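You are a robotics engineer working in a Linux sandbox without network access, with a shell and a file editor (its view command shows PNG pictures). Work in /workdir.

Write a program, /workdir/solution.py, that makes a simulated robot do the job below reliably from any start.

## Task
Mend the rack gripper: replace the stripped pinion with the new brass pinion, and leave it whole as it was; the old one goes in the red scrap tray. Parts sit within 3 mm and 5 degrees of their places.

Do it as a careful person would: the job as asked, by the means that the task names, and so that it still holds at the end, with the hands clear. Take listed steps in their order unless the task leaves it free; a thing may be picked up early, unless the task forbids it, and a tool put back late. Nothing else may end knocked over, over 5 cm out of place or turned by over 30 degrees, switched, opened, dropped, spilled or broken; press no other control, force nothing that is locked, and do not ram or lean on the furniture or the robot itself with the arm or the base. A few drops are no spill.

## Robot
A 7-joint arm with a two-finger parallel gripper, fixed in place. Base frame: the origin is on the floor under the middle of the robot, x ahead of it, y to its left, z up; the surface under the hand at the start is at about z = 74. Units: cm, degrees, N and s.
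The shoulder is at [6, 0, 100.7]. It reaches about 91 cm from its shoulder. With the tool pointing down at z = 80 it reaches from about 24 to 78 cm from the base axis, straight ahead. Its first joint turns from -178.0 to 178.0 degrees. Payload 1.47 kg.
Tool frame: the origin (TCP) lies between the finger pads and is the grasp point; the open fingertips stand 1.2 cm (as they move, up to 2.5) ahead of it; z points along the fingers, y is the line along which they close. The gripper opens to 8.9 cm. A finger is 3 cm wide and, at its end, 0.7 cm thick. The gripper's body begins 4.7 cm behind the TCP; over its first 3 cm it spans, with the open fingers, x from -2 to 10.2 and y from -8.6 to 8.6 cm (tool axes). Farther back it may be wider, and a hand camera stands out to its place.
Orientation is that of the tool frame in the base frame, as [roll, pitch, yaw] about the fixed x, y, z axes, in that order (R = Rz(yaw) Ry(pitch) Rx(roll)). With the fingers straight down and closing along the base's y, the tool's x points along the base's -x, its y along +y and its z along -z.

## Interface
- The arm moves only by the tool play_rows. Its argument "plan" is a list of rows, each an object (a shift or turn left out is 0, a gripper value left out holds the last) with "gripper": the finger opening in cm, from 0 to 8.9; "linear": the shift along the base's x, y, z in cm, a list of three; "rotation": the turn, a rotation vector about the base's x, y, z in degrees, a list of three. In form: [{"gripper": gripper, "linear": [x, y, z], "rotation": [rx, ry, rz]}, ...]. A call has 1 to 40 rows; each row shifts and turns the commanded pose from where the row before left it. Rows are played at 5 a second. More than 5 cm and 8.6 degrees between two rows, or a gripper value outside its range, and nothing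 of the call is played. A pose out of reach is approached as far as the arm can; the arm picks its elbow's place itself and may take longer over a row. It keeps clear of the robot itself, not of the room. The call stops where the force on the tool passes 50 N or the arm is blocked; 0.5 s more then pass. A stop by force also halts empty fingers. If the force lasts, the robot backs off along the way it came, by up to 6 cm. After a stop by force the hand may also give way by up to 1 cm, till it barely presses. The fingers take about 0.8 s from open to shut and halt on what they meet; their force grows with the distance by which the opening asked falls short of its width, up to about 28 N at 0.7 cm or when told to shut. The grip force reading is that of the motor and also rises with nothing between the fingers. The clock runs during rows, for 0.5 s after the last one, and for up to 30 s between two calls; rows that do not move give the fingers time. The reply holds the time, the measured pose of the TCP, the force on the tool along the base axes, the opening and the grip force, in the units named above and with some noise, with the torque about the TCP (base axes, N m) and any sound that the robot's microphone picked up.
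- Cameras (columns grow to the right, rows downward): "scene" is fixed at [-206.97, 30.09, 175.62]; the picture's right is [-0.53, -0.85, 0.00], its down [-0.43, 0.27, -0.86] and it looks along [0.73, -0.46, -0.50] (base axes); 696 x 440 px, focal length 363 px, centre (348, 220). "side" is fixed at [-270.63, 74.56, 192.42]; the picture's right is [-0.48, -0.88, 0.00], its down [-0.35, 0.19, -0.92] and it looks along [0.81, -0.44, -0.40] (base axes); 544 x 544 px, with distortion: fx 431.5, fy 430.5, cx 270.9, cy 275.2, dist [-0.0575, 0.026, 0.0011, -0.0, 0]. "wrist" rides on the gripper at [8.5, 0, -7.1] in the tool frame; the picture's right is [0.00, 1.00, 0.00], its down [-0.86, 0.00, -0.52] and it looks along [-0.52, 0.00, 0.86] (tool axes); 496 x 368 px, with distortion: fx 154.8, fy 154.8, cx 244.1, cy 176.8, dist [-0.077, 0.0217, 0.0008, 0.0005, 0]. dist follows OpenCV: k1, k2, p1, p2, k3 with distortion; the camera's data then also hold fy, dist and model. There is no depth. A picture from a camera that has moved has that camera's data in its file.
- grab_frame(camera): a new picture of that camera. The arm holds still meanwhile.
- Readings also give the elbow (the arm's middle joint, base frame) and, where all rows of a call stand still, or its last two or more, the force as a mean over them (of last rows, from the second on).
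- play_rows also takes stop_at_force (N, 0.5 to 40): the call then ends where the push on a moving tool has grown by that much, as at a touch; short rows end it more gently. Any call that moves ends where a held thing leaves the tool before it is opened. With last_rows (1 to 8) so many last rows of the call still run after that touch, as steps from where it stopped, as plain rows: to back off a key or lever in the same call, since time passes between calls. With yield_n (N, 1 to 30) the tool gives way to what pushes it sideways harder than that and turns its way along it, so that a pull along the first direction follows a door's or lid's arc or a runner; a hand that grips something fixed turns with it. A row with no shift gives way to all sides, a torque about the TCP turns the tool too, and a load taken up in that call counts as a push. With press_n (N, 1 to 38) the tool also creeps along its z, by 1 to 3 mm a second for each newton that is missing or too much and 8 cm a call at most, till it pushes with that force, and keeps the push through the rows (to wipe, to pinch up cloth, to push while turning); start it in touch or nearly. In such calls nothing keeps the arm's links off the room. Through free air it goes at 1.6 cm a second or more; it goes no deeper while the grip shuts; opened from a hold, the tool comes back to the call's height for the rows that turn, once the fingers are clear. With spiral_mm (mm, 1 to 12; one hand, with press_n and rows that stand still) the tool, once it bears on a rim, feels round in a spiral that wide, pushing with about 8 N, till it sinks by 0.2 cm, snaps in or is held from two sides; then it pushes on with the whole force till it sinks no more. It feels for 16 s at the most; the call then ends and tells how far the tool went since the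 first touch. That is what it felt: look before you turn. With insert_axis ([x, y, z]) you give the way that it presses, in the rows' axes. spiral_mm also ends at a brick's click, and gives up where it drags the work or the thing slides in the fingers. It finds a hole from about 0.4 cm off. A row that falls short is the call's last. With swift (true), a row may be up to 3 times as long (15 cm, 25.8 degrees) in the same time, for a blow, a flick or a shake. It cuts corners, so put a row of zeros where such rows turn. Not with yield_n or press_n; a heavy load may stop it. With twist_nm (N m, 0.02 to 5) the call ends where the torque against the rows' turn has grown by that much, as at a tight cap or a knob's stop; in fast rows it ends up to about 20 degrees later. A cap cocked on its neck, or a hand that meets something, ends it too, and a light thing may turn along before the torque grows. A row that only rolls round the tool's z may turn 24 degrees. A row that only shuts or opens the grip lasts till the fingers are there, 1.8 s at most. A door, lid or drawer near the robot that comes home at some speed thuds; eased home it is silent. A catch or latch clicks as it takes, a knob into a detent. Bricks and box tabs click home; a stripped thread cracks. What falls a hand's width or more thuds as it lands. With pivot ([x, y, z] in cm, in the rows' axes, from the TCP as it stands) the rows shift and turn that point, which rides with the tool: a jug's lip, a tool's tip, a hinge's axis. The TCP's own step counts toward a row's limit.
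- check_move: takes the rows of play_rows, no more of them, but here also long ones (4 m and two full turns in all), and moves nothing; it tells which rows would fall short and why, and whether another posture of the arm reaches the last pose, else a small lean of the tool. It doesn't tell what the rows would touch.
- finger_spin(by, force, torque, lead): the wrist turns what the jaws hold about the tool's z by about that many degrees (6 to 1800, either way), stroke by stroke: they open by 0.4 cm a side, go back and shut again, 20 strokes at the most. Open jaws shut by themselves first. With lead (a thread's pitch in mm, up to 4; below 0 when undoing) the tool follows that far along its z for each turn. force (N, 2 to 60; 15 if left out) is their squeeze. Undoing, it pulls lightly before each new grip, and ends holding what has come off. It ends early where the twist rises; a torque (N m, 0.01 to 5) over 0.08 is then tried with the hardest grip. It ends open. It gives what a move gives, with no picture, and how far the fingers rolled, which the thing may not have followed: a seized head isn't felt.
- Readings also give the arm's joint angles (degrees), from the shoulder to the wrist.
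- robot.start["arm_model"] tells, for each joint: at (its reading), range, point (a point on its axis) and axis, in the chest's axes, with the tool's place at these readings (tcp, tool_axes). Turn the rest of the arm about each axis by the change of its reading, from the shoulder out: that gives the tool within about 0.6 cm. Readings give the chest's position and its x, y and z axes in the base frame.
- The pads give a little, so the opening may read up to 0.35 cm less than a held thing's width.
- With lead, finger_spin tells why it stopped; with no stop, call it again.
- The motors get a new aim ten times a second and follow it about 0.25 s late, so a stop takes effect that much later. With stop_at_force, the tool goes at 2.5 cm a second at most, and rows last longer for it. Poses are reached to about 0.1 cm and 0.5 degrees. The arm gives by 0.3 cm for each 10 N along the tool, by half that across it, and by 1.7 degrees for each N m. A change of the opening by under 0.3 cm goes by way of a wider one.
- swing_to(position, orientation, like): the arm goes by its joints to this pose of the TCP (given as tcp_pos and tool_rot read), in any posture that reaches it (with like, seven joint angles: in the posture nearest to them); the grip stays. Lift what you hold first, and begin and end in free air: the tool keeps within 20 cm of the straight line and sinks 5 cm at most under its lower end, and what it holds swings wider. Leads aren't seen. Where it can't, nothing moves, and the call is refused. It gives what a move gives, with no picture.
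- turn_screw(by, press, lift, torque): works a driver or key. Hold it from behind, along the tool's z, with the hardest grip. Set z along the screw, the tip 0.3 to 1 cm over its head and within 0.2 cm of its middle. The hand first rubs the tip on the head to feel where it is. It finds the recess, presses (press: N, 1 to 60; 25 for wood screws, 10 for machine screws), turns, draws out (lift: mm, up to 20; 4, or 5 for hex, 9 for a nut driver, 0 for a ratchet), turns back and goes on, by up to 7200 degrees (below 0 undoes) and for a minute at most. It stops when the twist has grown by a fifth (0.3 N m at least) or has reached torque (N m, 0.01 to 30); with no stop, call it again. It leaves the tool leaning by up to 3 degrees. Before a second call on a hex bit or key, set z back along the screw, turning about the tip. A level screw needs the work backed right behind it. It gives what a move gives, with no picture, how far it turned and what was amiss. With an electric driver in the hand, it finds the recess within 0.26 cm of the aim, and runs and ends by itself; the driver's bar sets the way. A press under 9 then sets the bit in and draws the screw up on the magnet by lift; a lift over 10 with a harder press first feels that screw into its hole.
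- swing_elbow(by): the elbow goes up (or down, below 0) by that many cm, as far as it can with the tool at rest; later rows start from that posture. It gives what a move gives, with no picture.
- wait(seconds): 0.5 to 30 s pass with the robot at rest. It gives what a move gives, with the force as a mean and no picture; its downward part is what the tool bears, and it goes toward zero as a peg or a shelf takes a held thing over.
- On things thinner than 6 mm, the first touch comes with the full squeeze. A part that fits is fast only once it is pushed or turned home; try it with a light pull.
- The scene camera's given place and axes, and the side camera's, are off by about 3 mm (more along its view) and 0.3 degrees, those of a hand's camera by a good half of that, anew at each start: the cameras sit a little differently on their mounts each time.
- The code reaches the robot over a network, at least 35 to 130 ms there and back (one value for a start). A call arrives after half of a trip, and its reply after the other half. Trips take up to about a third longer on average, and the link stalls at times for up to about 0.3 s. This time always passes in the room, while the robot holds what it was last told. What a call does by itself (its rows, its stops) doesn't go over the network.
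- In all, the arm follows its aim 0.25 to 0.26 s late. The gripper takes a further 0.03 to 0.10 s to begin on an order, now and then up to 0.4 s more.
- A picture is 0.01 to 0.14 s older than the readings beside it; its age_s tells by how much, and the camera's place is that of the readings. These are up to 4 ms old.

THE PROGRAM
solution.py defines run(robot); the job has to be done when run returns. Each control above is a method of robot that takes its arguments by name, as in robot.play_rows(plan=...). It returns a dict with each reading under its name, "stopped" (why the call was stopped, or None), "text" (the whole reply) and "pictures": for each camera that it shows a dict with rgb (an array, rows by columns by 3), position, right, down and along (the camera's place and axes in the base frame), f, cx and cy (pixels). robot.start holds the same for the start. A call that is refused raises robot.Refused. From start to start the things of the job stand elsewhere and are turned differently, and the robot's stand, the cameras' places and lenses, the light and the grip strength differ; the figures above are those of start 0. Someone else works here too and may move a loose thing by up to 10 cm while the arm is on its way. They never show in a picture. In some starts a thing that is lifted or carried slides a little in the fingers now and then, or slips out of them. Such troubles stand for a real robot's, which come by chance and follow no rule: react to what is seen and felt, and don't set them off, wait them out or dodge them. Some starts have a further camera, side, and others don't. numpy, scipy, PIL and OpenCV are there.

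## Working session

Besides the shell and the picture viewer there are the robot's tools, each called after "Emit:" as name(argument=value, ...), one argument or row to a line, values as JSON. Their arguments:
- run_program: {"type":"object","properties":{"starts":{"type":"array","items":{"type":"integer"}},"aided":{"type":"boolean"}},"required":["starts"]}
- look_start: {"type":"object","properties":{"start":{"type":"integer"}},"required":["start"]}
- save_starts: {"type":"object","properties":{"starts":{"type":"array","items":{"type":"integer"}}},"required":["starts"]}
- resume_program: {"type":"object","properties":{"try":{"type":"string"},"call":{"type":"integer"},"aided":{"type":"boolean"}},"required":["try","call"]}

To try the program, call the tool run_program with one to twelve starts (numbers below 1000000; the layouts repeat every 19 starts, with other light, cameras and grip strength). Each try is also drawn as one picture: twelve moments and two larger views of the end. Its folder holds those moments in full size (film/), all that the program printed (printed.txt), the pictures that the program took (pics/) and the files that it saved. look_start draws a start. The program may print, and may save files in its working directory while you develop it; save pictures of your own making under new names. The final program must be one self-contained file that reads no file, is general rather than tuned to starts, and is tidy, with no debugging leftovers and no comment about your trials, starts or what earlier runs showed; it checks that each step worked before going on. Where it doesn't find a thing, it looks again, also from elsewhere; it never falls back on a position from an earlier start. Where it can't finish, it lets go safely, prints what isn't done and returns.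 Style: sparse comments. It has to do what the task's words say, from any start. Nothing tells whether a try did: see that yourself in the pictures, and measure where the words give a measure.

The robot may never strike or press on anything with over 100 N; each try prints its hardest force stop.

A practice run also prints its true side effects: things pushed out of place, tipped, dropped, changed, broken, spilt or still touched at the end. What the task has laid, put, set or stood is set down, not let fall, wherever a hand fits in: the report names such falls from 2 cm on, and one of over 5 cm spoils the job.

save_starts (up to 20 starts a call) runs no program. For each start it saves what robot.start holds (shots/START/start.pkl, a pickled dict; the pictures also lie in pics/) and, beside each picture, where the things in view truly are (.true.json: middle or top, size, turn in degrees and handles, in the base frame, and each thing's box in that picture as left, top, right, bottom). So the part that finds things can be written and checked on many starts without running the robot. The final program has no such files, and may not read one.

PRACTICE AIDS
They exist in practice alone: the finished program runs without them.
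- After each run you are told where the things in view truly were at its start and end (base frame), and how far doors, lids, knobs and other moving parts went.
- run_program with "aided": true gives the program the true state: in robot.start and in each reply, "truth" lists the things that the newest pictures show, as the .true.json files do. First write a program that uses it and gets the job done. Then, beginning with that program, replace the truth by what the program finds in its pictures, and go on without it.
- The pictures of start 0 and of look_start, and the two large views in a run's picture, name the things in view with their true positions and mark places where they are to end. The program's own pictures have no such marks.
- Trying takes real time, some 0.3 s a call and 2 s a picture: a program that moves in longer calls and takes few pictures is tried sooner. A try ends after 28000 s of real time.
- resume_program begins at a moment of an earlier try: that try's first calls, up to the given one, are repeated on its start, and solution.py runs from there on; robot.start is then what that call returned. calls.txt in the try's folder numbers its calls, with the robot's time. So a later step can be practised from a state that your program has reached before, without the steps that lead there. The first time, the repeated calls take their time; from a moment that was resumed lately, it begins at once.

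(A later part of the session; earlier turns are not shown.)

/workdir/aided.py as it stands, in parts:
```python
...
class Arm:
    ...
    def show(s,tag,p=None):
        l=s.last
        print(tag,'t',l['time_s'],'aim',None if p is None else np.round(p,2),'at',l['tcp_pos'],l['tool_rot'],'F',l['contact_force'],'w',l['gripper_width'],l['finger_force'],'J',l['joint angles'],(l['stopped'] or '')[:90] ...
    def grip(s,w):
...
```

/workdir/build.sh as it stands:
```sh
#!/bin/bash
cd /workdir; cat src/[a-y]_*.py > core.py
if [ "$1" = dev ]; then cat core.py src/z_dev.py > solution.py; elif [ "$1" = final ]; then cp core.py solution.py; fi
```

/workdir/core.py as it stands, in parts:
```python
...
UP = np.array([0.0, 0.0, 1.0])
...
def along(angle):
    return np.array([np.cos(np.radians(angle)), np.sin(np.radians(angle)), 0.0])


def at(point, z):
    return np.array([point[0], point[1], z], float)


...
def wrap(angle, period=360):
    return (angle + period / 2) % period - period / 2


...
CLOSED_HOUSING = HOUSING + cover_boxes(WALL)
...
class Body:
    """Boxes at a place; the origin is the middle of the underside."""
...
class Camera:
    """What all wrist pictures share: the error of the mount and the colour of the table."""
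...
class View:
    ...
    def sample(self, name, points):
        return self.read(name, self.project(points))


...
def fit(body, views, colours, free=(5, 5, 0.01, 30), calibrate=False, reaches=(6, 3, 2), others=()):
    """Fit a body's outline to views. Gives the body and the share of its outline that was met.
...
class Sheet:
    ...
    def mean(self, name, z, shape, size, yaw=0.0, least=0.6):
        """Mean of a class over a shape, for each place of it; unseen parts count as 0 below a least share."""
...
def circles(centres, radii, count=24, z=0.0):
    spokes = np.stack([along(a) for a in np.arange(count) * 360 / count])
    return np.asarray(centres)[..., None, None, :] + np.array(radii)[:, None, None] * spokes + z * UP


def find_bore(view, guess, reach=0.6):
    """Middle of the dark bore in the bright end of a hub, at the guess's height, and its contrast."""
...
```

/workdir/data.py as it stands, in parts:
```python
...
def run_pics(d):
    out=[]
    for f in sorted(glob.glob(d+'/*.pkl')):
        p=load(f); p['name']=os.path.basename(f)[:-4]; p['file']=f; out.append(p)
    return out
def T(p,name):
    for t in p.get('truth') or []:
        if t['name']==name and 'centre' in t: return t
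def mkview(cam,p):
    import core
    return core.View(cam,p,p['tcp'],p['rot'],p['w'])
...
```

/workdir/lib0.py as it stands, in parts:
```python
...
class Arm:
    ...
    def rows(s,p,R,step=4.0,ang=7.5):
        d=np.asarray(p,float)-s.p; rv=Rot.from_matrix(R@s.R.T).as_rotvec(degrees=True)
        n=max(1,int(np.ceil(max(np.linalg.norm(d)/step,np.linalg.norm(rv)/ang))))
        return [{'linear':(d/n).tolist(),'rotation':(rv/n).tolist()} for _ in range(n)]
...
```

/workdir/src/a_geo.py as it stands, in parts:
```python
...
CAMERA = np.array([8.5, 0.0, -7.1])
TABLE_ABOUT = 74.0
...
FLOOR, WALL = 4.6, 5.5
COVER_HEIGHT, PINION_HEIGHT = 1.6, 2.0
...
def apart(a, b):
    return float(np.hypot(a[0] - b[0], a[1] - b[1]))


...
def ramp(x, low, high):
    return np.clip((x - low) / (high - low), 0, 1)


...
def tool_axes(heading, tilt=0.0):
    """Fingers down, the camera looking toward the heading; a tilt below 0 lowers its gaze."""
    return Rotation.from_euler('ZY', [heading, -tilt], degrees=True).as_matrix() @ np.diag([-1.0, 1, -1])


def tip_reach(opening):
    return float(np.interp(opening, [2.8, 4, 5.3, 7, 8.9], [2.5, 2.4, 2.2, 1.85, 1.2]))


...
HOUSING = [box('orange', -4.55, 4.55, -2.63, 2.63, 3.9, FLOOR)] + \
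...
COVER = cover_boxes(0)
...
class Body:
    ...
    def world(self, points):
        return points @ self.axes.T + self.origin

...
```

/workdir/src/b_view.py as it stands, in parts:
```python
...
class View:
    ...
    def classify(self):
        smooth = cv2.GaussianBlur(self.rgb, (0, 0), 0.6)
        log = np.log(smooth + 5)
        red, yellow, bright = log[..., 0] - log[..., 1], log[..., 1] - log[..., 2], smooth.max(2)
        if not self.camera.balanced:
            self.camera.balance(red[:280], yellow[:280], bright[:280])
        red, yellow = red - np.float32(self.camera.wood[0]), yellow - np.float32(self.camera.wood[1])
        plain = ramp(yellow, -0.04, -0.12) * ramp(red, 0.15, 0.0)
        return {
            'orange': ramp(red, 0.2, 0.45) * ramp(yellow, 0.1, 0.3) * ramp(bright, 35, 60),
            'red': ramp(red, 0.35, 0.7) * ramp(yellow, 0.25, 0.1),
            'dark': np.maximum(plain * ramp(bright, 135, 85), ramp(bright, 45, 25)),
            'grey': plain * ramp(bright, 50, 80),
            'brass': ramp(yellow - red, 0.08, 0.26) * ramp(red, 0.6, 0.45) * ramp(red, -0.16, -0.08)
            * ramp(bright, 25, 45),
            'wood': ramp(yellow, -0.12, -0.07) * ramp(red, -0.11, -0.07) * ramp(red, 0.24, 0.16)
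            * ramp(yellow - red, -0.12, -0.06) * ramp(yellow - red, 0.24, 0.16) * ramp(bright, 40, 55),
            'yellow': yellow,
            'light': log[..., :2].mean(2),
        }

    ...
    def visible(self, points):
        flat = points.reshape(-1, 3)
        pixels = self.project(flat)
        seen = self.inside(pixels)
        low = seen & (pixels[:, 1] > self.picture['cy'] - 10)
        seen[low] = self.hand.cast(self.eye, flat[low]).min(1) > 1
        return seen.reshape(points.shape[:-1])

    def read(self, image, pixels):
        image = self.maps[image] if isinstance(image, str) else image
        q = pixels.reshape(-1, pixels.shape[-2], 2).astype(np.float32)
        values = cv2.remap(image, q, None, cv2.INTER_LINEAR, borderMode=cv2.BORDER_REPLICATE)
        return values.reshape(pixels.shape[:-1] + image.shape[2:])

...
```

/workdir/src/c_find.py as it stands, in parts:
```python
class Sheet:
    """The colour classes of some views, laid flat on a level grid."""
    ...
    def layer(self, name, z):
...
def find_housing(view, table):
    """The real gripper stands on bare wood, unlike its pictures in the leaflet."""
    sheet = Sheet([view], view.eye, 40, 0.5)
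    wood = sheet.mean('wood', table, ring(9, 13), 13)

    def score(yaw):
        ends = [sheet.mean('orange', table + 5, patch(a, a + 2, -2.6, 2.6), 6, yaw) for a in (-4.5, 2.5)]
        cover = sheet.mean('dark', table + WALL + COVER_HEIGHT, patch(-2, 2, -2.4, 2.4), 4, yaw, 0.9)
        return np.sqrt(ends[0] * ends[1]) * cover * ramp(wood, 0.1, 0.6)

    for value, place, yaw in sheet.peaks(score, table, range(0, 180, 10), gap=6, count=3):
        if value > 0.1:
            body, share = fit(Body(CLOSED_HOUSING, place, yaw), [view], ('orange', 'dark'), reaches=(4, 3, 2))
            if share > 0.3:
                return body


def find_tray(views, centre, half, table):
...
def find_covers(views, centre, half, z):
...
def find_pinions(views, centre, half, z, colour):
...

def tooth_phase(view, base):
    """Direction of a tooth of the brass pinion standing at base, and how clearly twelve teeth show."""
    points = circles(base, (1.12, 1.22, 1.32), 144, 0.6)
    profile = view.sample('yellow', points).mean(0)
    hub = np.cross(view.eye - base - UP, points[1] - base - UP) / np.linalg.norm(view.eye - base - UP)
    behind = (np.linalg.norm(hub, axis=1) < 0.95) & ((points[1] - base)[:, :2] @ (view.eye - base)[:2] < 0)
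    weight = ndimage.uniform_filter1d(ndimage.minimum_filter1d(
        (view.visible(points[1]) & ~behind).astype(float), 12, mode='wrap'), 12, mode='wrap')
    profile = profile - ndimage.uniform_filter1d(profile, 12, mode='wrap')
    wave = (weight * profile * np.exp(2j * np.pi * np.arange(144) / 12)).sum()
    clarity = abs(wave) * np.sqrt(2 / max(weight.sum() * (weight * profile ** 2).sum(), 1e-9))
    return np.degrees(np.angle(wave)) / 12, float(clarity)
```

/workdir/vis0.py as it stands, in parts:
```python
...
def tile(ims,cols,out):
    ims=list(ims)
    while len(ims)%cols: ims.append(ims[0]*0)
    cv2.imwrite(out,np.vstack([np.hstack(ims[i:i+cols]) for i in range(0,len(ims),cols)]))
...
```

```bash
cd /workdir; cat > t2.py <<'E'
from data import *
import core,time,json
from core import *
np.set_printoptions(precision=2,suppress=True,linewidth=220)
ims=[];rows={}
for s in (19,20,21,22,23,24,25,26,28):
    ps=run_pics(f'runs/011_start{s}'); cam=Camera(); vs=[mkview(cam,p) for p in ps[:25]]
    t=T(ps[8],'gear cover'); b0=Body(CLOSED_HOUSING,at(t['centre'],74)+[.2,-.2,0],t['yaw']+2)
    b,sh=fit(b0,vs[5:10],('orange','dark'),free=(5,5,.05,30),calibrate=True)
    for i in (22,24):
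        t=T(ps[i],'brass pinion'); v=vs[i]
        c=np.array(t['centre']); p,k=find_bore(v,c+[.2,-.2,1]); base=p-2*UP
        g=np.linspace(-2,2,170); P=base+0.8*UP+g[None,:,None]*along(t['yaw'])+g[:,None,None]*along(t['yaw']-90)
        im=v.sample(v.rgb,P)[:,:,::-1].clip(0,255).astype(np.uint8).copy()
        for a in range(0,360,30): cv2.circle(im,(int(85+42.5*1.6*np.cos(np.radians(a))),int(85+42.5*1.6*np.sin(np.radians(a)))),2,(0,255,0),-1)
        ims.append(im)
        for ch in ('light','yellow'):
            for r in (0.9,1.0,1.1,1.2,1.3,1.4):
                pr=v.sample(ch,circles(base,(r,),144,0.8))[0]; w=(pr*np.exp(2j*np.pi*np.arange(144)/12)).mean()
                rows.setdefault((i,ch,r),[]).append('%5.1f/%.2f'%(wrap(np.degrees(np.angle(w))/12-t['yaw']+7.5,30)-7.5,abs(w)*10))
for k,v in rows.items(): print(k,' '.join(v))
tile(ims[::2]+ims[1::2],9,'tmp/a.png')
E
python3 t2.py
```

```text
(22, 'light', 0.9)   1.9/0.22  -0.3/0.29   0.1/0.11  -0.5/0.27  -0.2/0.17  -0.1/0.09  -0.7/0.25   0.4/0.25  -1.1/0.17
(22, 'light', 1.0)   0.6/0.57  -0.3/0.66   0.5/0.27  -0.1/0.70   0.0/0.35  -0.2/0.22  -0.8/0.50   0.6/0.59  -0.5/0.44
(22, 'light', 1.1)   0.6/0.80  -0.2/0.97   0.6/0.44  -0.2/1.08   0.1/0.53  -0.4/0.31  -1.2/0.57   0.8/0.90  -0.3/0.63
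(22, 'light', 1.2)   0.5/0.70  -0.3/0.93   0.8/0.51  -0.4/1.08   0.1/0.58  -0.5/0.30  -1.1/0.40   1.0/0.97  -0.5/0.63
(22, 'light', 1.3)   0.3/0.49  -0.7/0.64   0.8/0.45  -0.6/0.72   0.0/0.48  -0.4/0.23  -0.4/0.17   1.2/0.73  -0.8/0.48
(22, 'light', 1.4)  -0.3/0.32  -1.3/0.35   0.9/0.32  -0.5/0.42  -0.0/0.32  -0.6/0.14  -0.9/0.11   1.4/0.42  -1.5/0.30
(22, 'yellow', 0.9) -11.2/0.10 -15.0/0.17 -15.7/0.04 -17.1/0.13 -15.6/0.09 -15.3/0.05 -15.9/0.14 -14.8/0.16 -16.8/0.09
(22, 'yellow', 1.0) -14.4/0.26 -15.1/0.39 -14.5/0.09 -15.5/0.40 -15.2/0.19 -15.1/0.12 -16.1/0.29 -14.5/0.36 -15.6/0.25
(22, 'yellow', 1.1) -14.5/0.27 -15.1/0.48 -14.0/0.13 -15.6/0.54 -14.9/0.23 -15.5/0.10 -17.2/0.19 -14.1/0.46 -15.3/0.28
(22, 'yellow', 1.2) -15.4/0.05 -15.7/0.24 -13.4/0.08 -16.2/0.33 -14.9/0.15 -16.9/0.02   3.2/0.06 -13.9/0.31 -15.8/0.14
(22, 'yellow', 1.3)   0.4/0.08 -20.9/0.04  -8.4/0.02 -21.9/0.05 -14.9/0.04   1.1/0.04  -0.6/0.15 -12.7/0.08   5.9/0.04
(22, 'yellow', 1.4)   0.7/0.08   2.2/0.08  -1.1/0.05   0.7/0.07  -0.3/0.02   1.0/0.06  -0.6/0.10  -2.1/0.04   2.5/0.08
(24, 'light', 0.9)   0.2/0.16  -0.8/0.19  -1.0/0.07  -2.5/0.20   2.9/0.05   1.1/0.02  -0.9/0.14   0.5/0.10  -1.4/0.12
(24, 'light', 1.0)   0.4/0.54   0.2/0.45  -0.1/0.31  -0.7/0.61   0.4/0.26  -3.8/0.04   0.5/0.59   0.3/0.34  -1.8/0.26
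(24, 'light', 1.1)   0.5/0.90   0.3/0.66  -0.0/0.61  -0.0/1.07   0.4/0.53  -4.0/0.09  -0.0/0.92   0.3/0.57  -1.7/0.43
(24, 'light', 1.2)   0.5/0.94   0.6/0.70   0.0/0.79   0.4/1.28   0.4/0.71  -2.7/0.17  -0.8/0.96   0.4/0.65  -1.7/0.51
(24, 'light', 1.3)   0.6/0.76   0.4/0.50   0.1/0.73   0.5/1.12   0.5/0.69  -1.9/0.27  -1.7/0.66   0.7/0.59  -1.6/0.55
(24, 'light', 1.4)   1.6/0.45   0.7/0.32   0.1/0.48   0.4/0.67   0.6/0.51  -1.5/0.32  -3.6/0.24   1.0/0.38  -1.6/0.48
(24, 'yellow', 0.9) -14.3/0.13 -17.5/0.21   3.4/0.09 -20.7/0.13  -9.2/0.08  -1.5/0.05 -19.1/0.05 -15.8/0.17 -16.8/0.16
(24, 'yellow', 1.0) -14.0/0.67 -15.5/0.46 -16.8/0.14 -15.7/0.51 -14.1/0.21   4.1/0.05 -14.6/0.41 -15.3/0.42 -16.9/0.36
(24, 'yellow', 1.1) -14.1/1.18 -14.8/0.61 -15.4/0.47 -15.0/0.82 -14.5/0.47 -19.0/0.11 -15.4/0.50 -14.8/0.62 -16.7/0.56
(24, 'yellow', 1.2) -14.2/1.09 -14.4/0.58 -15.2/0.61 -14.6/0.79 -14.4/0.57 -16.9/0.22 -18.4/0.25 -14.4/0.59 -16.7/0.58
(24, 'yellow', 1.3) -14.3/0.59 -14.4/0.37 -15.2/0.47 -14.6/0.53 -14.3/0.44 -16.5/0.33   4.3/0.17 -14.0/0.42 -16.9/0.53
(24, 'yellow', 1.4) -13.3/0.22 -14.0/0.21 -15.5/0.23 -15.9/0.21 -14.2/0.21 -16.2/0.32   0.6/0.20 -13.6/0.22 -16.9/0.34
```

View /workdir/tmp/a.png

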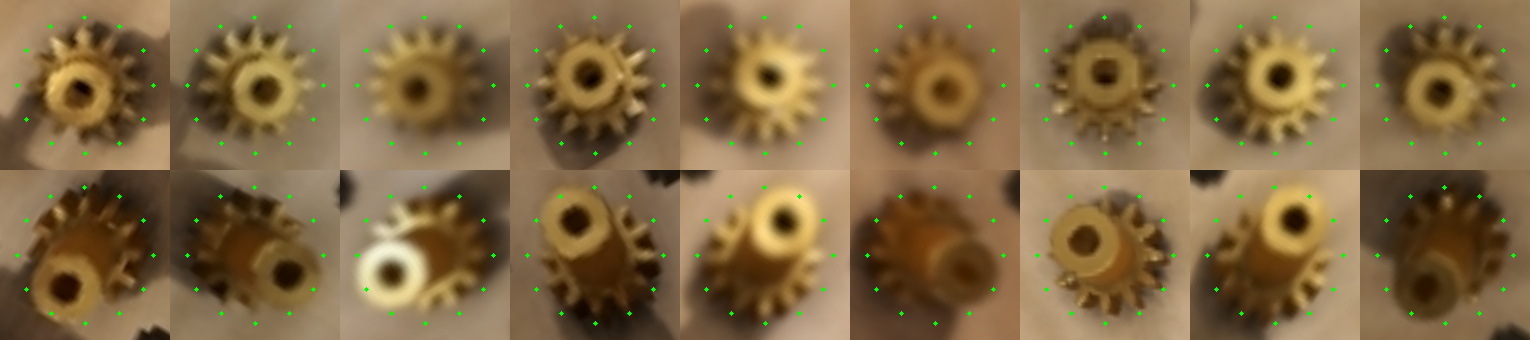

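```bash
cd /workdir; python3 - <<'E'
import re
s=open('src/c_find.py').read()
i=s.index('def tooth_phase')
s=s[:i]+'''def tooth_phase(view, base):
    """Direction of a tooth of the pinion standing at base, and how clearly twelve teeth show."""
    profile = view.sample('light', circles(base, (1.05, 1.15, 1.25), 144, 0.8)).mean(0)
    profile -= ndimage.uniform_filter1d(profile, 12, mode='wrap')
    wave = (profile * np.exp(2j * np.pi * np.arange(144) / 12)).mean()
    return np.degrees(np.angle(wave)) / 12, float(abs(wave) * np.sqrt(2) / (profile.std() + 1e-6))


'''
open('src/c_find.py','w').write(s)
s=open('src/b_view.py').read()
s=s.replace("            'yellow': yellow,\n","")
open('src/b_view.py','w').write(s)
E
cat > src/d_arm.py <<'E'
class Trouble(Exception):
    """A step went wrong and may be tried again."""


class Slipped(Trouble):
    pass


def azimuth(point):
    return np.degrees(np.arctan2(point[1] - SHOULDER[1], point[0] - SHOULDER[0]))


def lag(point, heading):
    """The wrist's roll for this heading; its range is about 0 to 360."""
    return (azimuth(point) - heading) % 360


class Arm:
    def __init__(self, robot):
        self.robot, self.reading, self.camera = robot, robot.start, Camera()
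        self.held_width = None
        self.sync()

    @property
    def position(self):
        return np.array(self.reading['tcp_pos'], float)

    @property
    def axes(self):
        return Rotation.from_euler('xyz', self.reading['tool_rot'], degrees=True).as_matrix()

    @property
    def opening(self):
        return float(self.reading['gripper_width'])

    def sync(self):
        self.aim, self.aim_axes = self.position, self.axes
        across, ahead = self.aim_axes[:, 1], self.aim_axes[:, 2]
        heading = np.degrees(np.arctan2(-across[0], across[1]))
        roll = 180 + self.reading['joint angles'][6]
        self.heading = azimuth(self.aim) - roll - wrap(lag(self.aim, heading) - roll)
        self.tilt = np.degrees(np.arctan2(ahead @ along(heading), -ahead[2]))

    def note(self, reply):
        self.reading = reply
        if self.held_width and self.opening < self.held_width - 0.6:
            self.held_width = None
            self.sync()
            self.play([{'gripper': self.opening + 2.5}])
            raise Slipped('the part slipped out of the fingers')

    def play(self, rows, **options):
        self.note(self.robot.play_rows(plan=rows, **options))
        if self.reading['stopped'] or 'out of reach' in self.reading['text'] or 'press_n' in options:
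            self.sync()
        return bool(self.reading['stopped'])

    def move(self, target, heading=None, tilt=0.0, step=4.0, opening=None, **options):
        """Go in a straight line; tells whether something stopped the move."""
        heading = self.heading if heading is None else azimuth(target) - lag(target, heading)
        shift, turn, lean = target - self.aim, heading - self.heading, tilt - self.tilt
        rest = Rotation.from_matrix(tool_axes(self.heading, self.tilt).T @ self.aim_axes).as_rotvec(degrees=True)
        count = int(max(np.linalg.norm(shift) / step, (np.hypot(turn, lean) + np.linalg.norm(rest)) / 8)) + 1
        rows, axes = [], self.aim_axes
        for share in np.arange(1, count + 1) / count:
            goal = tool_axes(self.heading + share * turn, self.tilt + share * lean) \
                @ Rotation.from_rotvec((1 - share) * rest, degrees=True).as_matrix()
            rows.append({'linear': (shift / count).tolist(),
                         'rotation': Rotation.from_matrix(goal @ axes.T).as_rotvec(degrees=True).tolist()})
            axes = goal
        if opening is not None:
            rows[0]['gripper'] = opening
        self.aim, self.aim_axes, self.heading, self.tilt = np.array(target, float), axes, heading, tilt
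        for first in range(0, count, 40):
            if self.play(rows[first:first + 40], **options):
                return True
        return False

    def shift(self, by, step=1.0, **options):
        count = min(40, int(np.linalg.norm(by) / step) + 1)
        self.aim = self.aim + by
        return self.play([{'linear': (by / count).tolist()}] * count, **options)

    def go(self, target, heading=None, tilt=0.0, **options):
        """A move through free air."""
        if self.move(target, heading, tilt, **options):
            raise Trouble('the hand met something on its way')
        if np.linalg.norm(self.position - target) > 1.5:
            raise Trouble('a pose is out of reach')

    def settle(self, target, offset=np.zeros(3), within=0.05):
        """Bring a point that rides with the tool onto the target."""
        for _ in range(5):
            error = target - self.position - self.axes @ offset
            if np.hypot(*error[:2]) < within and abs(error[2]) < 2 * within:
                break
            if self.shift(error * (0.6 if np.linalg.norm(error) < 0.3 else 0.9)):
                raise Trouble('the hand met something while lining up')

    def swing(self, target, heading, tilt=0.0):
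        """Go by the joints, into the posture with the elbow upright."""
        like = [azimuth(target), 10, 0, 100, 0, 75, lag(target, heading) - 180]
        angles = Rotation.from_matrix(tool_axes(heading, tilt)).as_euler('xyz', degrees=True)
        try:
            self.note(self.robot.swing_to(position=target.tolist(), orientation=angles.tolist(), like=like))
        except self.robot.Refused:
            self.move(target, heading, tilt)
        self.sync()

    def grip(self, width):
        self.play([{'gripper': 0.0}])
        if abs(self.opening - width) < 0.3:
            self.held_width = self.opening
        return bool(self.held_width)

    def release(self, opening):
        self.held_width = None
        self.play([{'gripper': opening}])

    def heard(self, sound):
        return sound in str(self.reading.get('heard', ''))

    def look(self):
        picture = self.robot.grab_frame(camera='wrist')['pictures']['wrist']
        return View(self.camera, picture, self.position, self.axes, self.opening)


def hand_points(opening, drop=0.0):
    """Points on the skin of the hand (tool frame); drop is how far a held part hangs below the TCP."""
    y = opening / 2
    finger = (y + 0.7, tip_reach(opening)), (y + 1.1, 0.4), (y + 1.6, -2.2), (y + 3, -3.3), (y + 4.5, -4.2), (y + 4.8, -6)
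    points = [(x, side * b, z) for x in (-1.5, 0, 1.5) for side in (-1, 1) for b, z in finger]
    points += [(x, b, -4.5) for x in (-2, 0, 2) for b in np.linspace(-5.5, 5.5, 9)]
    points += [(x, b, -4.7) for x in np.linspace(2, 10.2, 8) for b in np.linspace(-3, 3, 5)]
    points += [(x, b, -10) for x in (-4.5, 3, 11) for b in (-5, 0, 5)]
    if drop:
        points += [(x, b, drop) for x in (-2.2, 0, 2.2) for b in (-y - 0.7, 0, y + 0.7)]
    return np.array(points)


class Bench:
    """The bare table, and the unknown things on it, which are taken to rise steeply from their edges."""

    def __init__(self, views, centre, table, known):
        self.table, self.step = table, 0.5
        sheet = Sheet(views, centre, 45, self.step)
        self.corner = np.array([sheet.x[0, 0], sheet.y[0, 0]])
        self.cells = np.stack([sheet.x, sheet.y, np.full(sheet.x.shape, table)], -1)
        once = np.max([view.visible(self.cells) * view.sample('wood', self.cells) for view in views], 0) > 0.5
        patches = ndimage.label(ndimage.binary_opening(once, iterations=2))[0]
        wood = patches == np.bincount(patches[patches > 0], minlength=1).argmax()
        self.room = ndimage.distance_transform_edt(wood & (sheet.layer('wood', table)[0] > 0.6)) * self.step
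        before = np.max([self.lookup(wood, at(SHOULDER, 0) + s * (self.cells - at(SHOULDER, 0)), 0)
                         for s in np.linspace(0.2, 1, 50)], 0)
        unknown = before & ~wood
        for body in known:
            unknown &= body.distance(self.cells + 2 * UP) > 2.5
        unknown = ndimage.binary_opening(unknown, iterations=3)
        self.margin = (ndimage.distance_transform_edt(~unknown) - ndimage.distance_transform_edt(unknown)) * self.step

    def lookup(self, grid, points, outside):
        index = (points[..., 1::-1] - self.corner[::-1]) / self.step
        return ndimage.map_coordinates(grid, np.moveaxis(index, -1, 0), order=0, cval=outside)

    def distance(self, points):
        margin, height = self.lookup(self.margin, points, 9), points[..., 2] - self.table
        return np.maximum.reduce([margin, (height - 3 + 2 * margin) / 2.24, height - 28])


E
sed -i 's/^CAMERA = .*/SHOULDER = np.array([6.0, 0.0, 100.7])\nCAMERA = np.array([8.5, 0.0, -7.1])/' src/a_geo.py
cat > src/e_job.py <<'E'
HIGH = 32.0
COVER_WIDTH, COVER_OPEN, COVER_GRIP = 5.3, 6.7, 2.5
HUB_WIDTH, HUB_OPEN, HUB_GRIP = 1.5, 2.8, 3.55


class Job:
    def __init__(self, robot):
        self.arm = Arm(robot)
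        self.table = TABLE_ABOUT
        self.housing = self.bench = self.tray = self.cover = self.seat = self.brass = self.old = None
        self.carried = None
        self.todo = ['take the cover off', 'put the stripped pinion in the tray', 'fit the brass pinion',
                     'put the cover back']

    # Getting about

    def obstacles(self):
        return [body for body in (self.housing, self.tray, self.cover) if body is not None]

    def clearance(self, poses, opening, drop=0.0, ignore=()):
        skin = hand_points(opening, drop)
        points = np.vstack([place + skin @ tool_axes(heading).T for place, heading in poses])
        gap = min(thing.distance(points).min() for thing in self.obstacles() + [self.bench]
                  if not any(thing is other for other in ignore))
        return min([gap] + [74 - apart(place, SHOULDER) for place, _ in poses])

    def best_heading(self, headings, places, opening, ignore=()):
        """Of the headings, the one with room for the hand at places(heading) and an easy wrist."""
        def merit(heading):
            roll = lag(places(heading)[0], heading)
            gap = self.clearance([(place, heading) for place in places(heading)], opening, ignore=ignore)
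            strain = ramp(abs(roll - 180), 130, 160) + 9 * (abs(roll - 180) > 160)
            return min(gap, 2.0) - strain - 0.003 * abs(roll - lag(self.arm.aim, self.arm.heading))
        return max(headings, key=merit)

    def travel(self, target, heading, opening=None, tilt=0.0):
        """Rise as far as needed, cross over and stay above the target."""
        arm = self.arm
        if abs(arm.reading['joint angles'][2]) > 60:
            arm.go(at(arm.aim, self.table + HIGH))
            arm.swing(arm.aim, arm.heading)
        width, drop = max(arm.opening, opening or 0), HUB_GRIP + 0.3 if arm.held_width else 0.0
        turn = azimuth(target) - lag(target, heading) - arm.heading
        for z in np.arange(max(arm.aim[2], target[2]), self.table + HIGH + 1, 0.75):
            path = [(at(arm.aim + s * (target - arm.aim), z), arm.heading + s * turn) for s in np.linspace(0, 1, 25)]
            if self.clearance(path, width, drop) > 0.8:
                break
        else:
            z = self.table + HIGH
        if z > arm.aim[2] + 0.3:
            arm.go(at(arm.aim, z), step=2.0)
        arm.go(at(target, z), heading, tilt, opening=opening, step=2.5 if arm.held_width else 4.0)

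    def lower(self, target):
        """Come down onto a place in free air, ready to stop at a touch."""
        arm = self.arm
        if arm.move(target, step=0.5, stop_at_force=5):
            arm.shift(2 * UP)
            raise Trouble('the hand met something on its way down')

    def view_from(self, eye, heading, tilt=-20.0):
        self.arm.go(at(eye - tool_axes(heading, tilt) @ CAMERA, eye[2]), heading, tilt)
        return self.arm.look()

    def view_over(self, place, height=13.0, opening=None):
        """Look straight down on a place."""
        def tcp(heading):
            return [at(place + 6 * along(heading), self.table + height)]
        heading = self.best_heading(self.arm.heading + np.arange(0, 360, 15), tcp, self.arm.opening)
        self.travel(tcp(heading)[0], heading, opening)
        if self.arm.aim[2] > self.table + height + 2 and self.clearance([(tcp(heading)[0], heading)], 8.9) > 1:
            self.arm.go(tcp(heading)[0])
        return self.arm.look()

    def overview(self, outward, aside):
        """Look down from high up, at a place given relative to the housing as seen from the robot."""
        arm, bearing = self.arm, azimuth(self.housing.origin)
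        eye = at(self.housing.origin + outward * along(bearing) + aside * along(bearing + 90), self.table + HIGH - 2)
        if arm.aim[2] < eye[2] - 3:
            arm.go(at(arm.aim, eye[2]))
        return self.view_from(eye, azimuth(eye) - 110)

    # Finding things

    def find_gripper(self):
        arm, z = self.arm, self.table + HIGH + 2
        start = azimuth(arm.position)
        first = View(arm.camera, arm.reading['pictures']['wrist'], arm.position, arm.axes, arm.opening)
        if arm.position[2] < z - 1:
            arm.go(at(arm.aim, z))
        for aside in (None, -20, -55, 15, -90, 50, -125, -160, -35, 0, -70, 35):
            view = first
            if aside is not None:
                bearing = np.clip(start + aside, -150, 150)
                arm.swing(at(SHOULDER + 52 * along(bearing), z), bearing - 110, -20)
                view = arm.look()
            guess = find_housing(view, self.table)
            if guess is None:
                continue
            bearing = azimuth(guess.origin)
            arm.swing(at(guess.origin + 4 * along(bearing - 110), z - 2), bearing - 110, -20)
            second = arm.look()
            body = find_housing(second, self.table)
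            if body is not None and apart(body.origin, guess.origin) < 3:
                self.housing, share = fit(body, [view, second], ('orange', 'dark'), free=(5, 5, 0.5, 30))
                if share > 0.4:
                    return second
        raise Trouble('the rack gripper was not found')

    def survey(self):
        views = [self.find_gripper(), self.overview(-7, 16), self.overview(-7, -16)]
        self.housing = fit(self.housing, views, ('orange', 'dark'), free=(1, 1, 0.5, 5))[0]
        self.table = self.housing.origin[2]
        centre = self.housing.origin
        self.tray = find_tray(views, centre, 40, self.table)
        self.bench = Bench(views, centre, self.table, self.obstacles())
        spots = find_pinions(views, centre, 35, self.table, 'brass')
        self.brass = spots[0][1] if spots else None
        self.measure_housing(views)

    def measure_housing(self, views):
        """Views from three sides fix the housing's place and the error of the camera's mount."""
        arm, centre = self.arm, self.housing.origin
        heading = min((self.housing.yaw, self.housing.yaw + 180), key=lambda h: abs(lag(centre, h) - 150))
        way = -1 if lag(centre, heading) < 180 else 1
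        side = min(180, (325 - lag(centre, heading)) if way < 0 else lag(centre, heading) - 35)
        for turn, ahead, tilt, height in ((side, 2, 0, 13), (side, 8, 0, 13), (side / 2, 4, -25, 14),
                                          (0, 8, 0, 13), (0, 1, 0, 12.5)):
            h = heading + way * turn
            arm.go(at(centre + ahead * along(h), self.table + height), h, tilt, opening=8.9)
            views.append(arm.look())
        body, share = fit(Body(CLOSED_HOUSING, centre, heading), views, ('orange', 'dark'), free=(1, 1, 0.3, 5),
                          calibrate=True, reaches=(6, 3, 2, 2))
        if share < 0.45:
            raise Trouble('the rack gripper could not be measured')
        self.table = self.bench.table = body.origin[2]
        self.housing = Body(HOUSING, body.origin, body.yaw)
        self.cover = Body(COVER, body.origin + WALL * UP, body.yaw)

    def hunt(self, name, last, find):
        """Look over the place where a thing was last seen, then wider. find(view, centre, half) lists places."""
        if last is not None:
            yield last
        for outward, aside in ((-7, 0), (-7, 18), (-7, -18), (5, 8), (5, -8), (-16, 30), (-16, -30)):
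            yield from find(self.overview(outward, aside), self.housing.origin, 38)[:2]
        raise Trouble(f'the {name} was not found')

    def spot_pinion(self, colour, last):
        def places(view, centre, half):
            return [place for _, place in find_pinions([view], centre, half, self.table, colour)]

        for guess in self.hunt(colour + ' pinion', last, places):
            for _ in range(3):
                view = self.view_over(guess, opening=HUB_OPEN)
                seen = places(view, guess, 13)
                if not seen:
                    break
                if apart(seen[0], view.eye) > 6:
                    guess = seen[0]
                    continue
                top, contrast = find_bore(view, seen[0] + PINION_HEIGHT * UP)
                phase, clarity = tooth_phase(view, at(top, self.table))
                if contrast > 0.1 and clarity > 0.45:
                    return at(top, self.table), phase
                break

    def spot_cover(self):
        def places(view, centre, half):
            return [body.origin for body in find_covers([view], centre, half, self.table)]

        for guess in self.hunt('cover', self.cover.origin, places):
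            for _ in range(3):
                view = self.view_over(guess, opening=COVER_OPEN)
                fits = [fit(body, [view], ('dark',), others=[self.housing])
                        for body in find_covers([view], guess, 14, self.table)]
                body, share = max(fits, key=lambda f: f[1], default=(None, 0))
                if share < 0.5:
                    break
                guess = body.origin
                if apart(guess, view.eye) < 7:
                    self.cover = Body(COVER, guess, self.cover.yaw + wrap(body.yaw - self.cover.yaw, 180))
                    return

    def spot_tray(self):
        def places(view, centre, half):
            body = find_tray([view], centre, half, self.table)
            return [] if body is None else [body.origin]

        for guess in self.hunt('tray', self.tray and self.tray.origin, places):
            body = find_tray([self.view_over(guess)], guess, 20, self.table)
            if body is not None:
                self.tray = body
                return

    # Handling parts

    def held_cover(self, view, offset, yaw, depth=0.01):
        """The held cover as the view shows it; offset (tool frame) and yaw are what is expected."""
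        guess = Body(COVER, self.arm.position + self.arm.axes @ offset, self.arm.heading + yaw)
        body, share = fit(guess, [view], ('dark',), free=(0.4, 0.4, depth, 2), reaches=(5, 3, 2), others=[self.housing])
        return body if share > 0.4 else guess

    def in_hand(self, point):
        return (point - self.arm.position) @ self.arm.axes

    def set_down(self, height, opening):
        """Lower the held part until it stands; the TCP should then be at about this height."""
        arm = self.arm
        self.lower(at(arm.aim, height + 1.0))
        if not arm.shift(-1.8 * UP, step=0.15, stop_at_force=4):
            raise Trouble('nothing bore the part where it was to stand')
        arm.release(opening)
        arm.go(at(arm.aim, arm.aim[2] + 4.5), step=1.5)

    def parking_place(self, heading):
        bench, centre = self.bench, self.housing.origin
        cells = bench.cells[::3, ::3].reshape(-1, 3)
        merit = np.minimum(bench.room[::3, ::3].ravel(), 7) - 0.12 * np.linalg.norm(cells - centre, axis=1)
        for body in (self.housing, self.tray):
            if body is not None:
                merit += np.minimum(body.distance(cells), 9)
        if self.brass is not None:
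            merit += np.minimum(np.linalg.norm(cells - self.brass, axis=1), 13)
        merit -= np.maximum(0, 30 - np.linalg.norm((cells - SHOULDER)[:, :2], axis=1))
        return max(cells[np.argsort(-merit)[:30]],
                   key=lambda p: min(2.5, self.clearance([(p + COVER_GRIP * UP, heading)], COVER_OPEN)))

    def take_cover_off(self):
        arm, home = self.arm, self.cover
        grasp = home.origin + COVER_GRIP * UP
        self.travel(grasp + 3 * UP, home.yaw, COVER_OPEN)
        self.lower(grasp + 0.3 * UP)
        arm.settle(grasp)
        if not arm.grip(COVER_WIDTH):
            arm.release(COVER_OPEN)
            raise Trouble('the cover was not caught')
        self.seat = self.held_cover(arm.look(), self.in_hand(home.origin), home.yaw - arm.heading)
        self.seat.origin[2] = home.origin[2]
        hang, self.cover = arm.position[2] - home.origin[2], None
        if arm.shift(1.2 * UP, step=0.15, stop_at_force=25):
            raise Trouble('the cover does not come off')
        place = self.parking_place(arm.heading)
        self.travel(at(place, arm.aim[2] + 1.5), arm.heading)
        self.set_down(self.table + hang, COVER_OPEN)
        self.cover = Body(COVER, place, arm.heading)

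    def scrap_old_pinion(self):
        arm = self.arm
        if self.tray is None:
            self.spot_tray()
        grasp = self.housing.origin + (FLOOR + HUB_GRIP) * UP
        self.travel(grasp + 2.5 * UP, self.housing.yaw, HUB_OPEN)
        self.lower(grasp + 0.3 * UP)
        arm.settle(grasp)
        if not arm.grip(HUB_WIDTH):
            arm.release(HUB_OPEN)
            raise Trouble('the stripped pinion was not caught')
        if arm.shift(2.4 * UP, step=0.3, stop_at_force=20):
            raise Trouble('the stripped pinion does not come off')
        for _ in range(4):
            place = at(self.tray.origin, self.table + 7.5)
            heading = self.best_heading(arm.heading + np.arange(0, 360, 15), lambda h: [place - 3.5 * UP], HUB_OPEN,
                                        ignore=[self.tray])
            self.travel(place, heading)
            self.lower(place)
            tray = find_tray([arm.look()], place, 15, self.table)
            if tray is None:
                self.spot_tray()
                continue
            self.tray = tray
            if apart(tray.origin, place) < 1.2:
                self.set_down(self.table + 0.4 + HUB_GRIP, HUB_OPEN)
                return
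        raise Trouble('the tray could not be reached')

    def pick_brass(self):
        arm = self.arm
        self.brass, phase = self.spot_pinion('brass', self.brass)
        grasp = self.brass + HUB_GRIP * UP
        heading = self.best_heading(phase + np.arange(0, 360, 30), lambda h: [grasp, grasp + 3 * UP], HUB_OPEN)
        self.travel(grasp + 2.5 * UP, heading, HUB_OPEN)
        self.lower(grasp + 2 * UP)
        view = arm.look()
        if not any(apart(p, self.brass) < 0.8 for _, p in find_pinions([view], self.brass, 5, self.table, 'brass')):
            raise Trouble('the brass pinion has been moved')
        top, contrast = find_bore(view, self.brass + PINION_HEIGHT * UP, 0.4)
        if contrast > 0.4:
            self.brass = at(top, self.table)
            grasp = self.brass + HUB_GRIP * UP
        self.lower(grasp + 0.3 * UP)
        arm.settle(grasp)
        if not arm.grip(HUB_WIDTH):
            arm.release(HUB_OPEN)
            raise Trouble('the brass pinion was not caught')
        return self.in_hand(self.brass), wrap(phase - arm.heading, 30)

    def fit_brass(self):
        arm, shaft = self.arm, self.housing.origin + FLOOR * UP
        offset, twist = self.pick_brass()
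        heading = self.housing.yaw - twist + 1.5
        self.travel(shaft + (HUB_GRIP + 3) * UP, heading)
        self.lower(shaft + (HUB_GRIP + 2.6) * UP)
        top = arm.position + arm.axes @ offset + PINION_HEIGHT * UP
        seen, contrast = find_bore(arm.look(), top, 0.5)
        if contrast > 0.4:
            offset = offset + (seen - top) @ arm.axes

        def height():
            return (arm.position + arm.axes @ offset - shaft)[2]

        arm.settle(shaft + 2.3 * UP, offset)
        arm.shift(-2.7 * UP, step=0.1, stop_at_force=8)
        if height() > 1.1:
            arm.play([{}] * 5, press_n=8, spiral_mm=4)
        for _ in range(5):
            if not 0.35 < height() < 1.1:
                break
            arm.shift(0.25 * UP)
            arm.move(arm.aim, arm.heading + 7)
            arm.shift(-1.4 * UP, step=0.1, stop_at_force=8)
        if height() > 0.35:
            raise Trouble('the brass pinion did not go onto the shaft')
        arm.release(HUB_OPEN)
        arm.go(at(arm.aim, self.table + 12.5), step=1.0)
        arm.look()

    def pick_cover(self):
        arm = self.arm
        self.spot_cover()
        cover = self.cover
        grasp = cover.origin + COVER_GRIP * UP
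        heading = self.best_heading((cover.yaw, cover.yaw + 180), lambda h: [grasp, grasp + 3 * UP], COVER_OPEN,
                                    ignore=[cover])
        self.travel(grasp + 3.5 * UP, heading, COVER_OPEN)
        self.lower(grasp + 2.7 * UP)
        seen, share = fit(cover, [arm.look()], ('dark',), reaches=(5, 3, 2), others=[self.housing])
        if share < 0.5 or apart(seen.origin, cover.origin) > 0.5 or abs(seen.yaw - cover.yaw) > 4:
            raise Trouble('the cover has been moved')
        grasp = seen.origin + COVER_GRIP * UP
        self.lower(grasp + 0.3 * UP)
        arm.settle(grasp)
        if not arm.grip(COVER_WIDTH):
            arm.release(COVER_OPEN)
            raise Trouble('the cover was not caught')
        self.cover = None
        return self.in_hand(seen.origin), 180 * round((cover.yaw - arm.heading) / 180)

    def put_cover_back(self):
        arm, seat = self.arm, self.seat
        offset, flip = self.pick_cover()
        self.travel(seat.origin + (COVER_GRIP + 2.5) * UP, seat.yaw - flip)
        self.lower(seat.origin + (COVER_GRIP + 1.6) * UP)
        seen = self.held_cover(arm.look(), offset, flip)
        offset = self.in_hand(seen.origin)
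        for du, dv in ((0, 0), (.13, 0), (-.13, 0), (0, .13), (0, -.13), (.26, 0), (-.26, 0)):
            arm.settle(seat.world(np.array([du, dv, 1.1])), offset, 0.04)
            arm.shift(-2.0 * UP, step=0.1, stop_at_force=20)
            if arm.heard('snap'):
                break
            arm.shift(0.6 * UP, step=0.2)
        else:
            raise Trouble('the cover did not snap home')
        arm.release(COVER_OPEN)
        arm.go(at(arm.aim, self.table + 14), step=1.5)
        arm.look()

    def attempt(self, step, tries=5):
        for left in reversed(range(tries)):
            try:
                return step()
            except Trouble as trouble:
                print(f'{step.__name__}: {trouble}')
                if not left or self.arm.held_width:
                    raise

    def work(self):
        self.attempt(self.survey, 2)
        for step in (self.take_cover_off, self.scrap_old_pinion, self.fit_brass, self.put_cover_back):
            self.attempt(step)
            self.todo.pop(0)


def run(robot):
    job = Job(robot)
    try:
        job.work()
    except (Trouble, robot.Refused) as trouble:
        print(f'Stopped: {trouble}. Not done: {", ".join(job.todo)}.')
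    else:
        print('Done.')
E
cat > src/z_dev.py <<'E'


# ---- development harness
import pickle as _pk, time as _time, sys as _sys, traceback as _tb
class _Spy:
    def __init__(s, robot):
        s.r, s.start, s.Refused, s.k, s.last, s.T, s.n = robot, robot.start, robot.Refused, 0, robot.start, {}, 0
        s.log = open('log.txt', 'w'); s.dump(robot.start, 'start')
    def who(s):
        return '>'.join(f.name for f in _tb.extract_stack() if f.filename == __file__ and f.name not in ('who', 'call', 'run', '_run', 'work', 'attempt', 'play', '<module>', '<lambda>', 'dump'))
    def dump(s, o, name):
        for t in o.get('truth') or []:
            if 'centre' in t: s.T[t['name']] = t
        pic = dict(o['pictures']['wrist']); R = Rotation.from_euler('xyz', s.last['tool_rot'], degrees=True).as_matrix()
        pic.update(tcp=np.array(s.last['tcp_pos']), rot=R, truth=o.get('truth'), w=s.last['gripper_width'], mount=_JOB[0].arm.camera.mount.copy() if _JOB else np.zeros(6))
        _pk.dump(pic, open(f'{s.k:02d}_{name}.pkl', 'wb')); s.k += 1
        near = [(t['name'], np.round(R.T @ (t['centre'] - pic['tcp']), 2).tolist(), t.get('yaw'), t.get('tilt')) for t in o.get('truth') or [] if 'centre' in t and ('pinion' in t['name'] or 'cover' in t['name']) and np.linalg.norm(t['centre'] - pic['tcp']) < 6]
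        print('   PIC', s.k - 1, name, near, file=s.log, flush=True)
    def __getattr__(s, name):
        def call(**kw):
            o = getattr(s.r, name)(**kw); s.n += 1
            if name == 'grab_frame':
                s.dump(o, s.who().replace('>look', '').replace('>', '-')[:60])
            elif 'tcp_pos' in o:
                s.last = o
                print(s.n, s.who(), len(kw.get('plan', [])), {k: v for k, v in kw.items() if k not in ('plan', 'position', 'orientation', 'like')} or '', 't', o['time_s'], 'at', o['tcp_pos'], o['tool_rot'], 'F', o['contact_force'], 'w', o['gripper_width'], 'J', [round(j) for j in o['joint angles']], (o['stopped'] or '')[:70], o.get('heard', ''), 'REACH' if 'out of reach' in o['text'] else '', file=s.log, flush=True)
            return o
        return call
_JOB = []
_init = Job.__init__
def _new(self, robot):
    _init(self, robot); _JOB.append(self)
Job.__init__ = _new
_run = run
def run(robot):
    spy = _Spy(robot); t0 = _time.process_time()
    try:
        _run(spy)
    finally:
        j = _JOB[0]
        print('calls', spy.n, 'pics', spy.k, 'cpu %.0f' % (_time.process_time() - t0), 't', spy.last['time_s'], 'housing', j.housing and np.round(j.housing.origin, 2), j.housing and round(j.housing.yaw, 1), 'seat', j.seat and np.round(j.seat.origin, 2))
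        _pk.dump({k: v for k, v in vars(j).items() if isinstance(v, np.ndarray)} | ({'margin': j.bench.margin, 'room': j.bench.room} if j.bench else {}), open('state.pk', 'wb'))
E
./build.sh dev; python3 -c "import solution"
```

```text
(no output)
```

Emit:
run_program(
  starts=[29,34],
  aided=true,
)

```text
start 29: the program ran to its end; ended at 123 s after 77 calls; force stops 0; side effects: gr pinion is still touched; picture: runs/012_start29/film.png
truly, at the start (base frame, cm): brass pinion middle [21.1, 36.9, 75.0], turned -58.0 degrees; gear cover middle [30.3, 52.9, 80.3], turned -45.0 degrees; red scrap tray top [14.0, 63.5, 74.4], turned -45.0 degrees; red scrap tray middle [14.0, 63.5, 75.4], turned -45.0 degrees; grey gripper jaw middle [26.1, 56.1, 80.4], slid to 0.0 (shut 0.0, open 2.0)
truly, at the end (base frame, cm): brass pinion middle [30.2, 52.9, 80.3], turned -8.0 degrees; gear cover middle [45.2, 51.4, 74.8], turned -45.0 degrees; red scrap tray top [14.0, 63.5, 74.4], turned -45.0 degrees; grey gripper jaw middle [26.2, 56.0, 80.4], slid to 0.07 (shut 0.0, open 2.0); black gripper jaw middle [34.4, 49.8, 80.4], slid to 0.05 (shut 0.0, open 2.0); red scrap tray middle [14.0, 63.5, 75.4], turned -45.0 degrees; gripper leaflet middle [50.8, 75.2, 87.3], turned -52.0 degrees; red wire reel middle [73.0, 55.4, 75.2], turned 135.0 degrees
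truly, parts that move: grey gripper jaw slides from 0 (shut) to 20 (open) mm: 0 at the start, 0 to 1 on the way, 0.7 at the end; black gripper jaw slides from 0 (shut) to 20 (open) mm: 0 at the start, 0 to 0.5 on the way, 0.5 at the end
fit_brass: the brass pinion did not go onto the shaft
Stopped: the brass pinion did not go onto the shaft. Not done: fit the brass pinion, put the cover back.
calls 77 pics 15 cpu 13 t 122.9 housing [30.14 53.   74.01] 315.2 seat [30.24 52.95 79.51]

start 34: the program crashed; ended at 64 s after 28 calls; force stops 0; side effects: none; picture: runs/012_start34/film.png
truly, at the start (base frame, cm): brass pinion middle [54.5, 6.5, 75.0], turned 10.0 degrees; gear cover middle [48.8, 11.0, 80.3], turned -90.0 degrees; red scrap tray top [44.8, 30.0, 74.4], turned -90.0 degrees; black gripper jaw middle [49.5, 5.8, 80.4], slid to 0.0 (shut 0.0, open 2.0); grey gripper jaw middle [48.1, 16.2, 80.4], slid to 0.0 (shut 0.0, open 2.0); gripper leaflet middle [68.7, 19.4, 87.3], turned -91.0 degrees; red scrap tray middle [44.8, 30.0, 75.4], turned -90.0 degrees
truly, at the end (base frame, cm): brass pinion middle [54.5, 6.5, 75.0], turned 10.0 degrees; gear cover middle [48.8, 11.0, 80.3], turned -90.0 degrees; red scrap tray top [44.8, 30.0, 74.4], turned -90.0 degrees; grey gripper jaw middle [48.1, 16.2, 80.4], slid to 0.0 (shut 0.0, open 2.0); red scrap tray middle [44.8, 30.0, 75.4], turned -90.0 degrees; gripper leaflet middle [68.7, 19.4, 87.3], turned -91.0 degrees; black gripper jaw middle [49.5, 5.8, 80.4], slid to 0.0 (shut 0.0, open 2.0)
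truly, parts that move: black gripper jaw slides from 0 (shut) to 20 (open) mm: 0 at the start, 0 to 0 on the way, 0 at the end; grey gripper jaw slides from 0 (shut) to 20 (open) mm: 0 at the start, 0 to 0 on the way, 0 at the end
survey: the rack gripper was not found
calls 28 pics 15 cpu 26 t 64.1 housing None None seat None
Traceback (most recent call last):
  File "solution.py", line 1019, in run
    _run(spy)
    ~~~~^^^^^
  File "solution.py", line 977, in run
    job.work()
    ~~~~~~~~^^
  File "solution.py", line 968, in work
    self.attempt(self.survey, 2)
    ~~~~~~~~~~~~^^^^^^^^^^^^^^^^
  File "solution.py", line 961, in attempt
    return step()
  File "solution.py", line 702, in survey
    views = [self.find_gripper(), self.overview(-7, 16), self.overview(-7, -16)]
             ~~~~~~~~~~~~~~~~~^^
  File "solution.py", line 679, in find_gripper
    first = View(arm.camera, arm.reading['pictures']['wrist'], arm.position, arm.axes, arm.opening)
                             ~~~~~~~~~~~~~~~~~~~~~~~^^^^^^^^^
KeyError: 'wrist'
```

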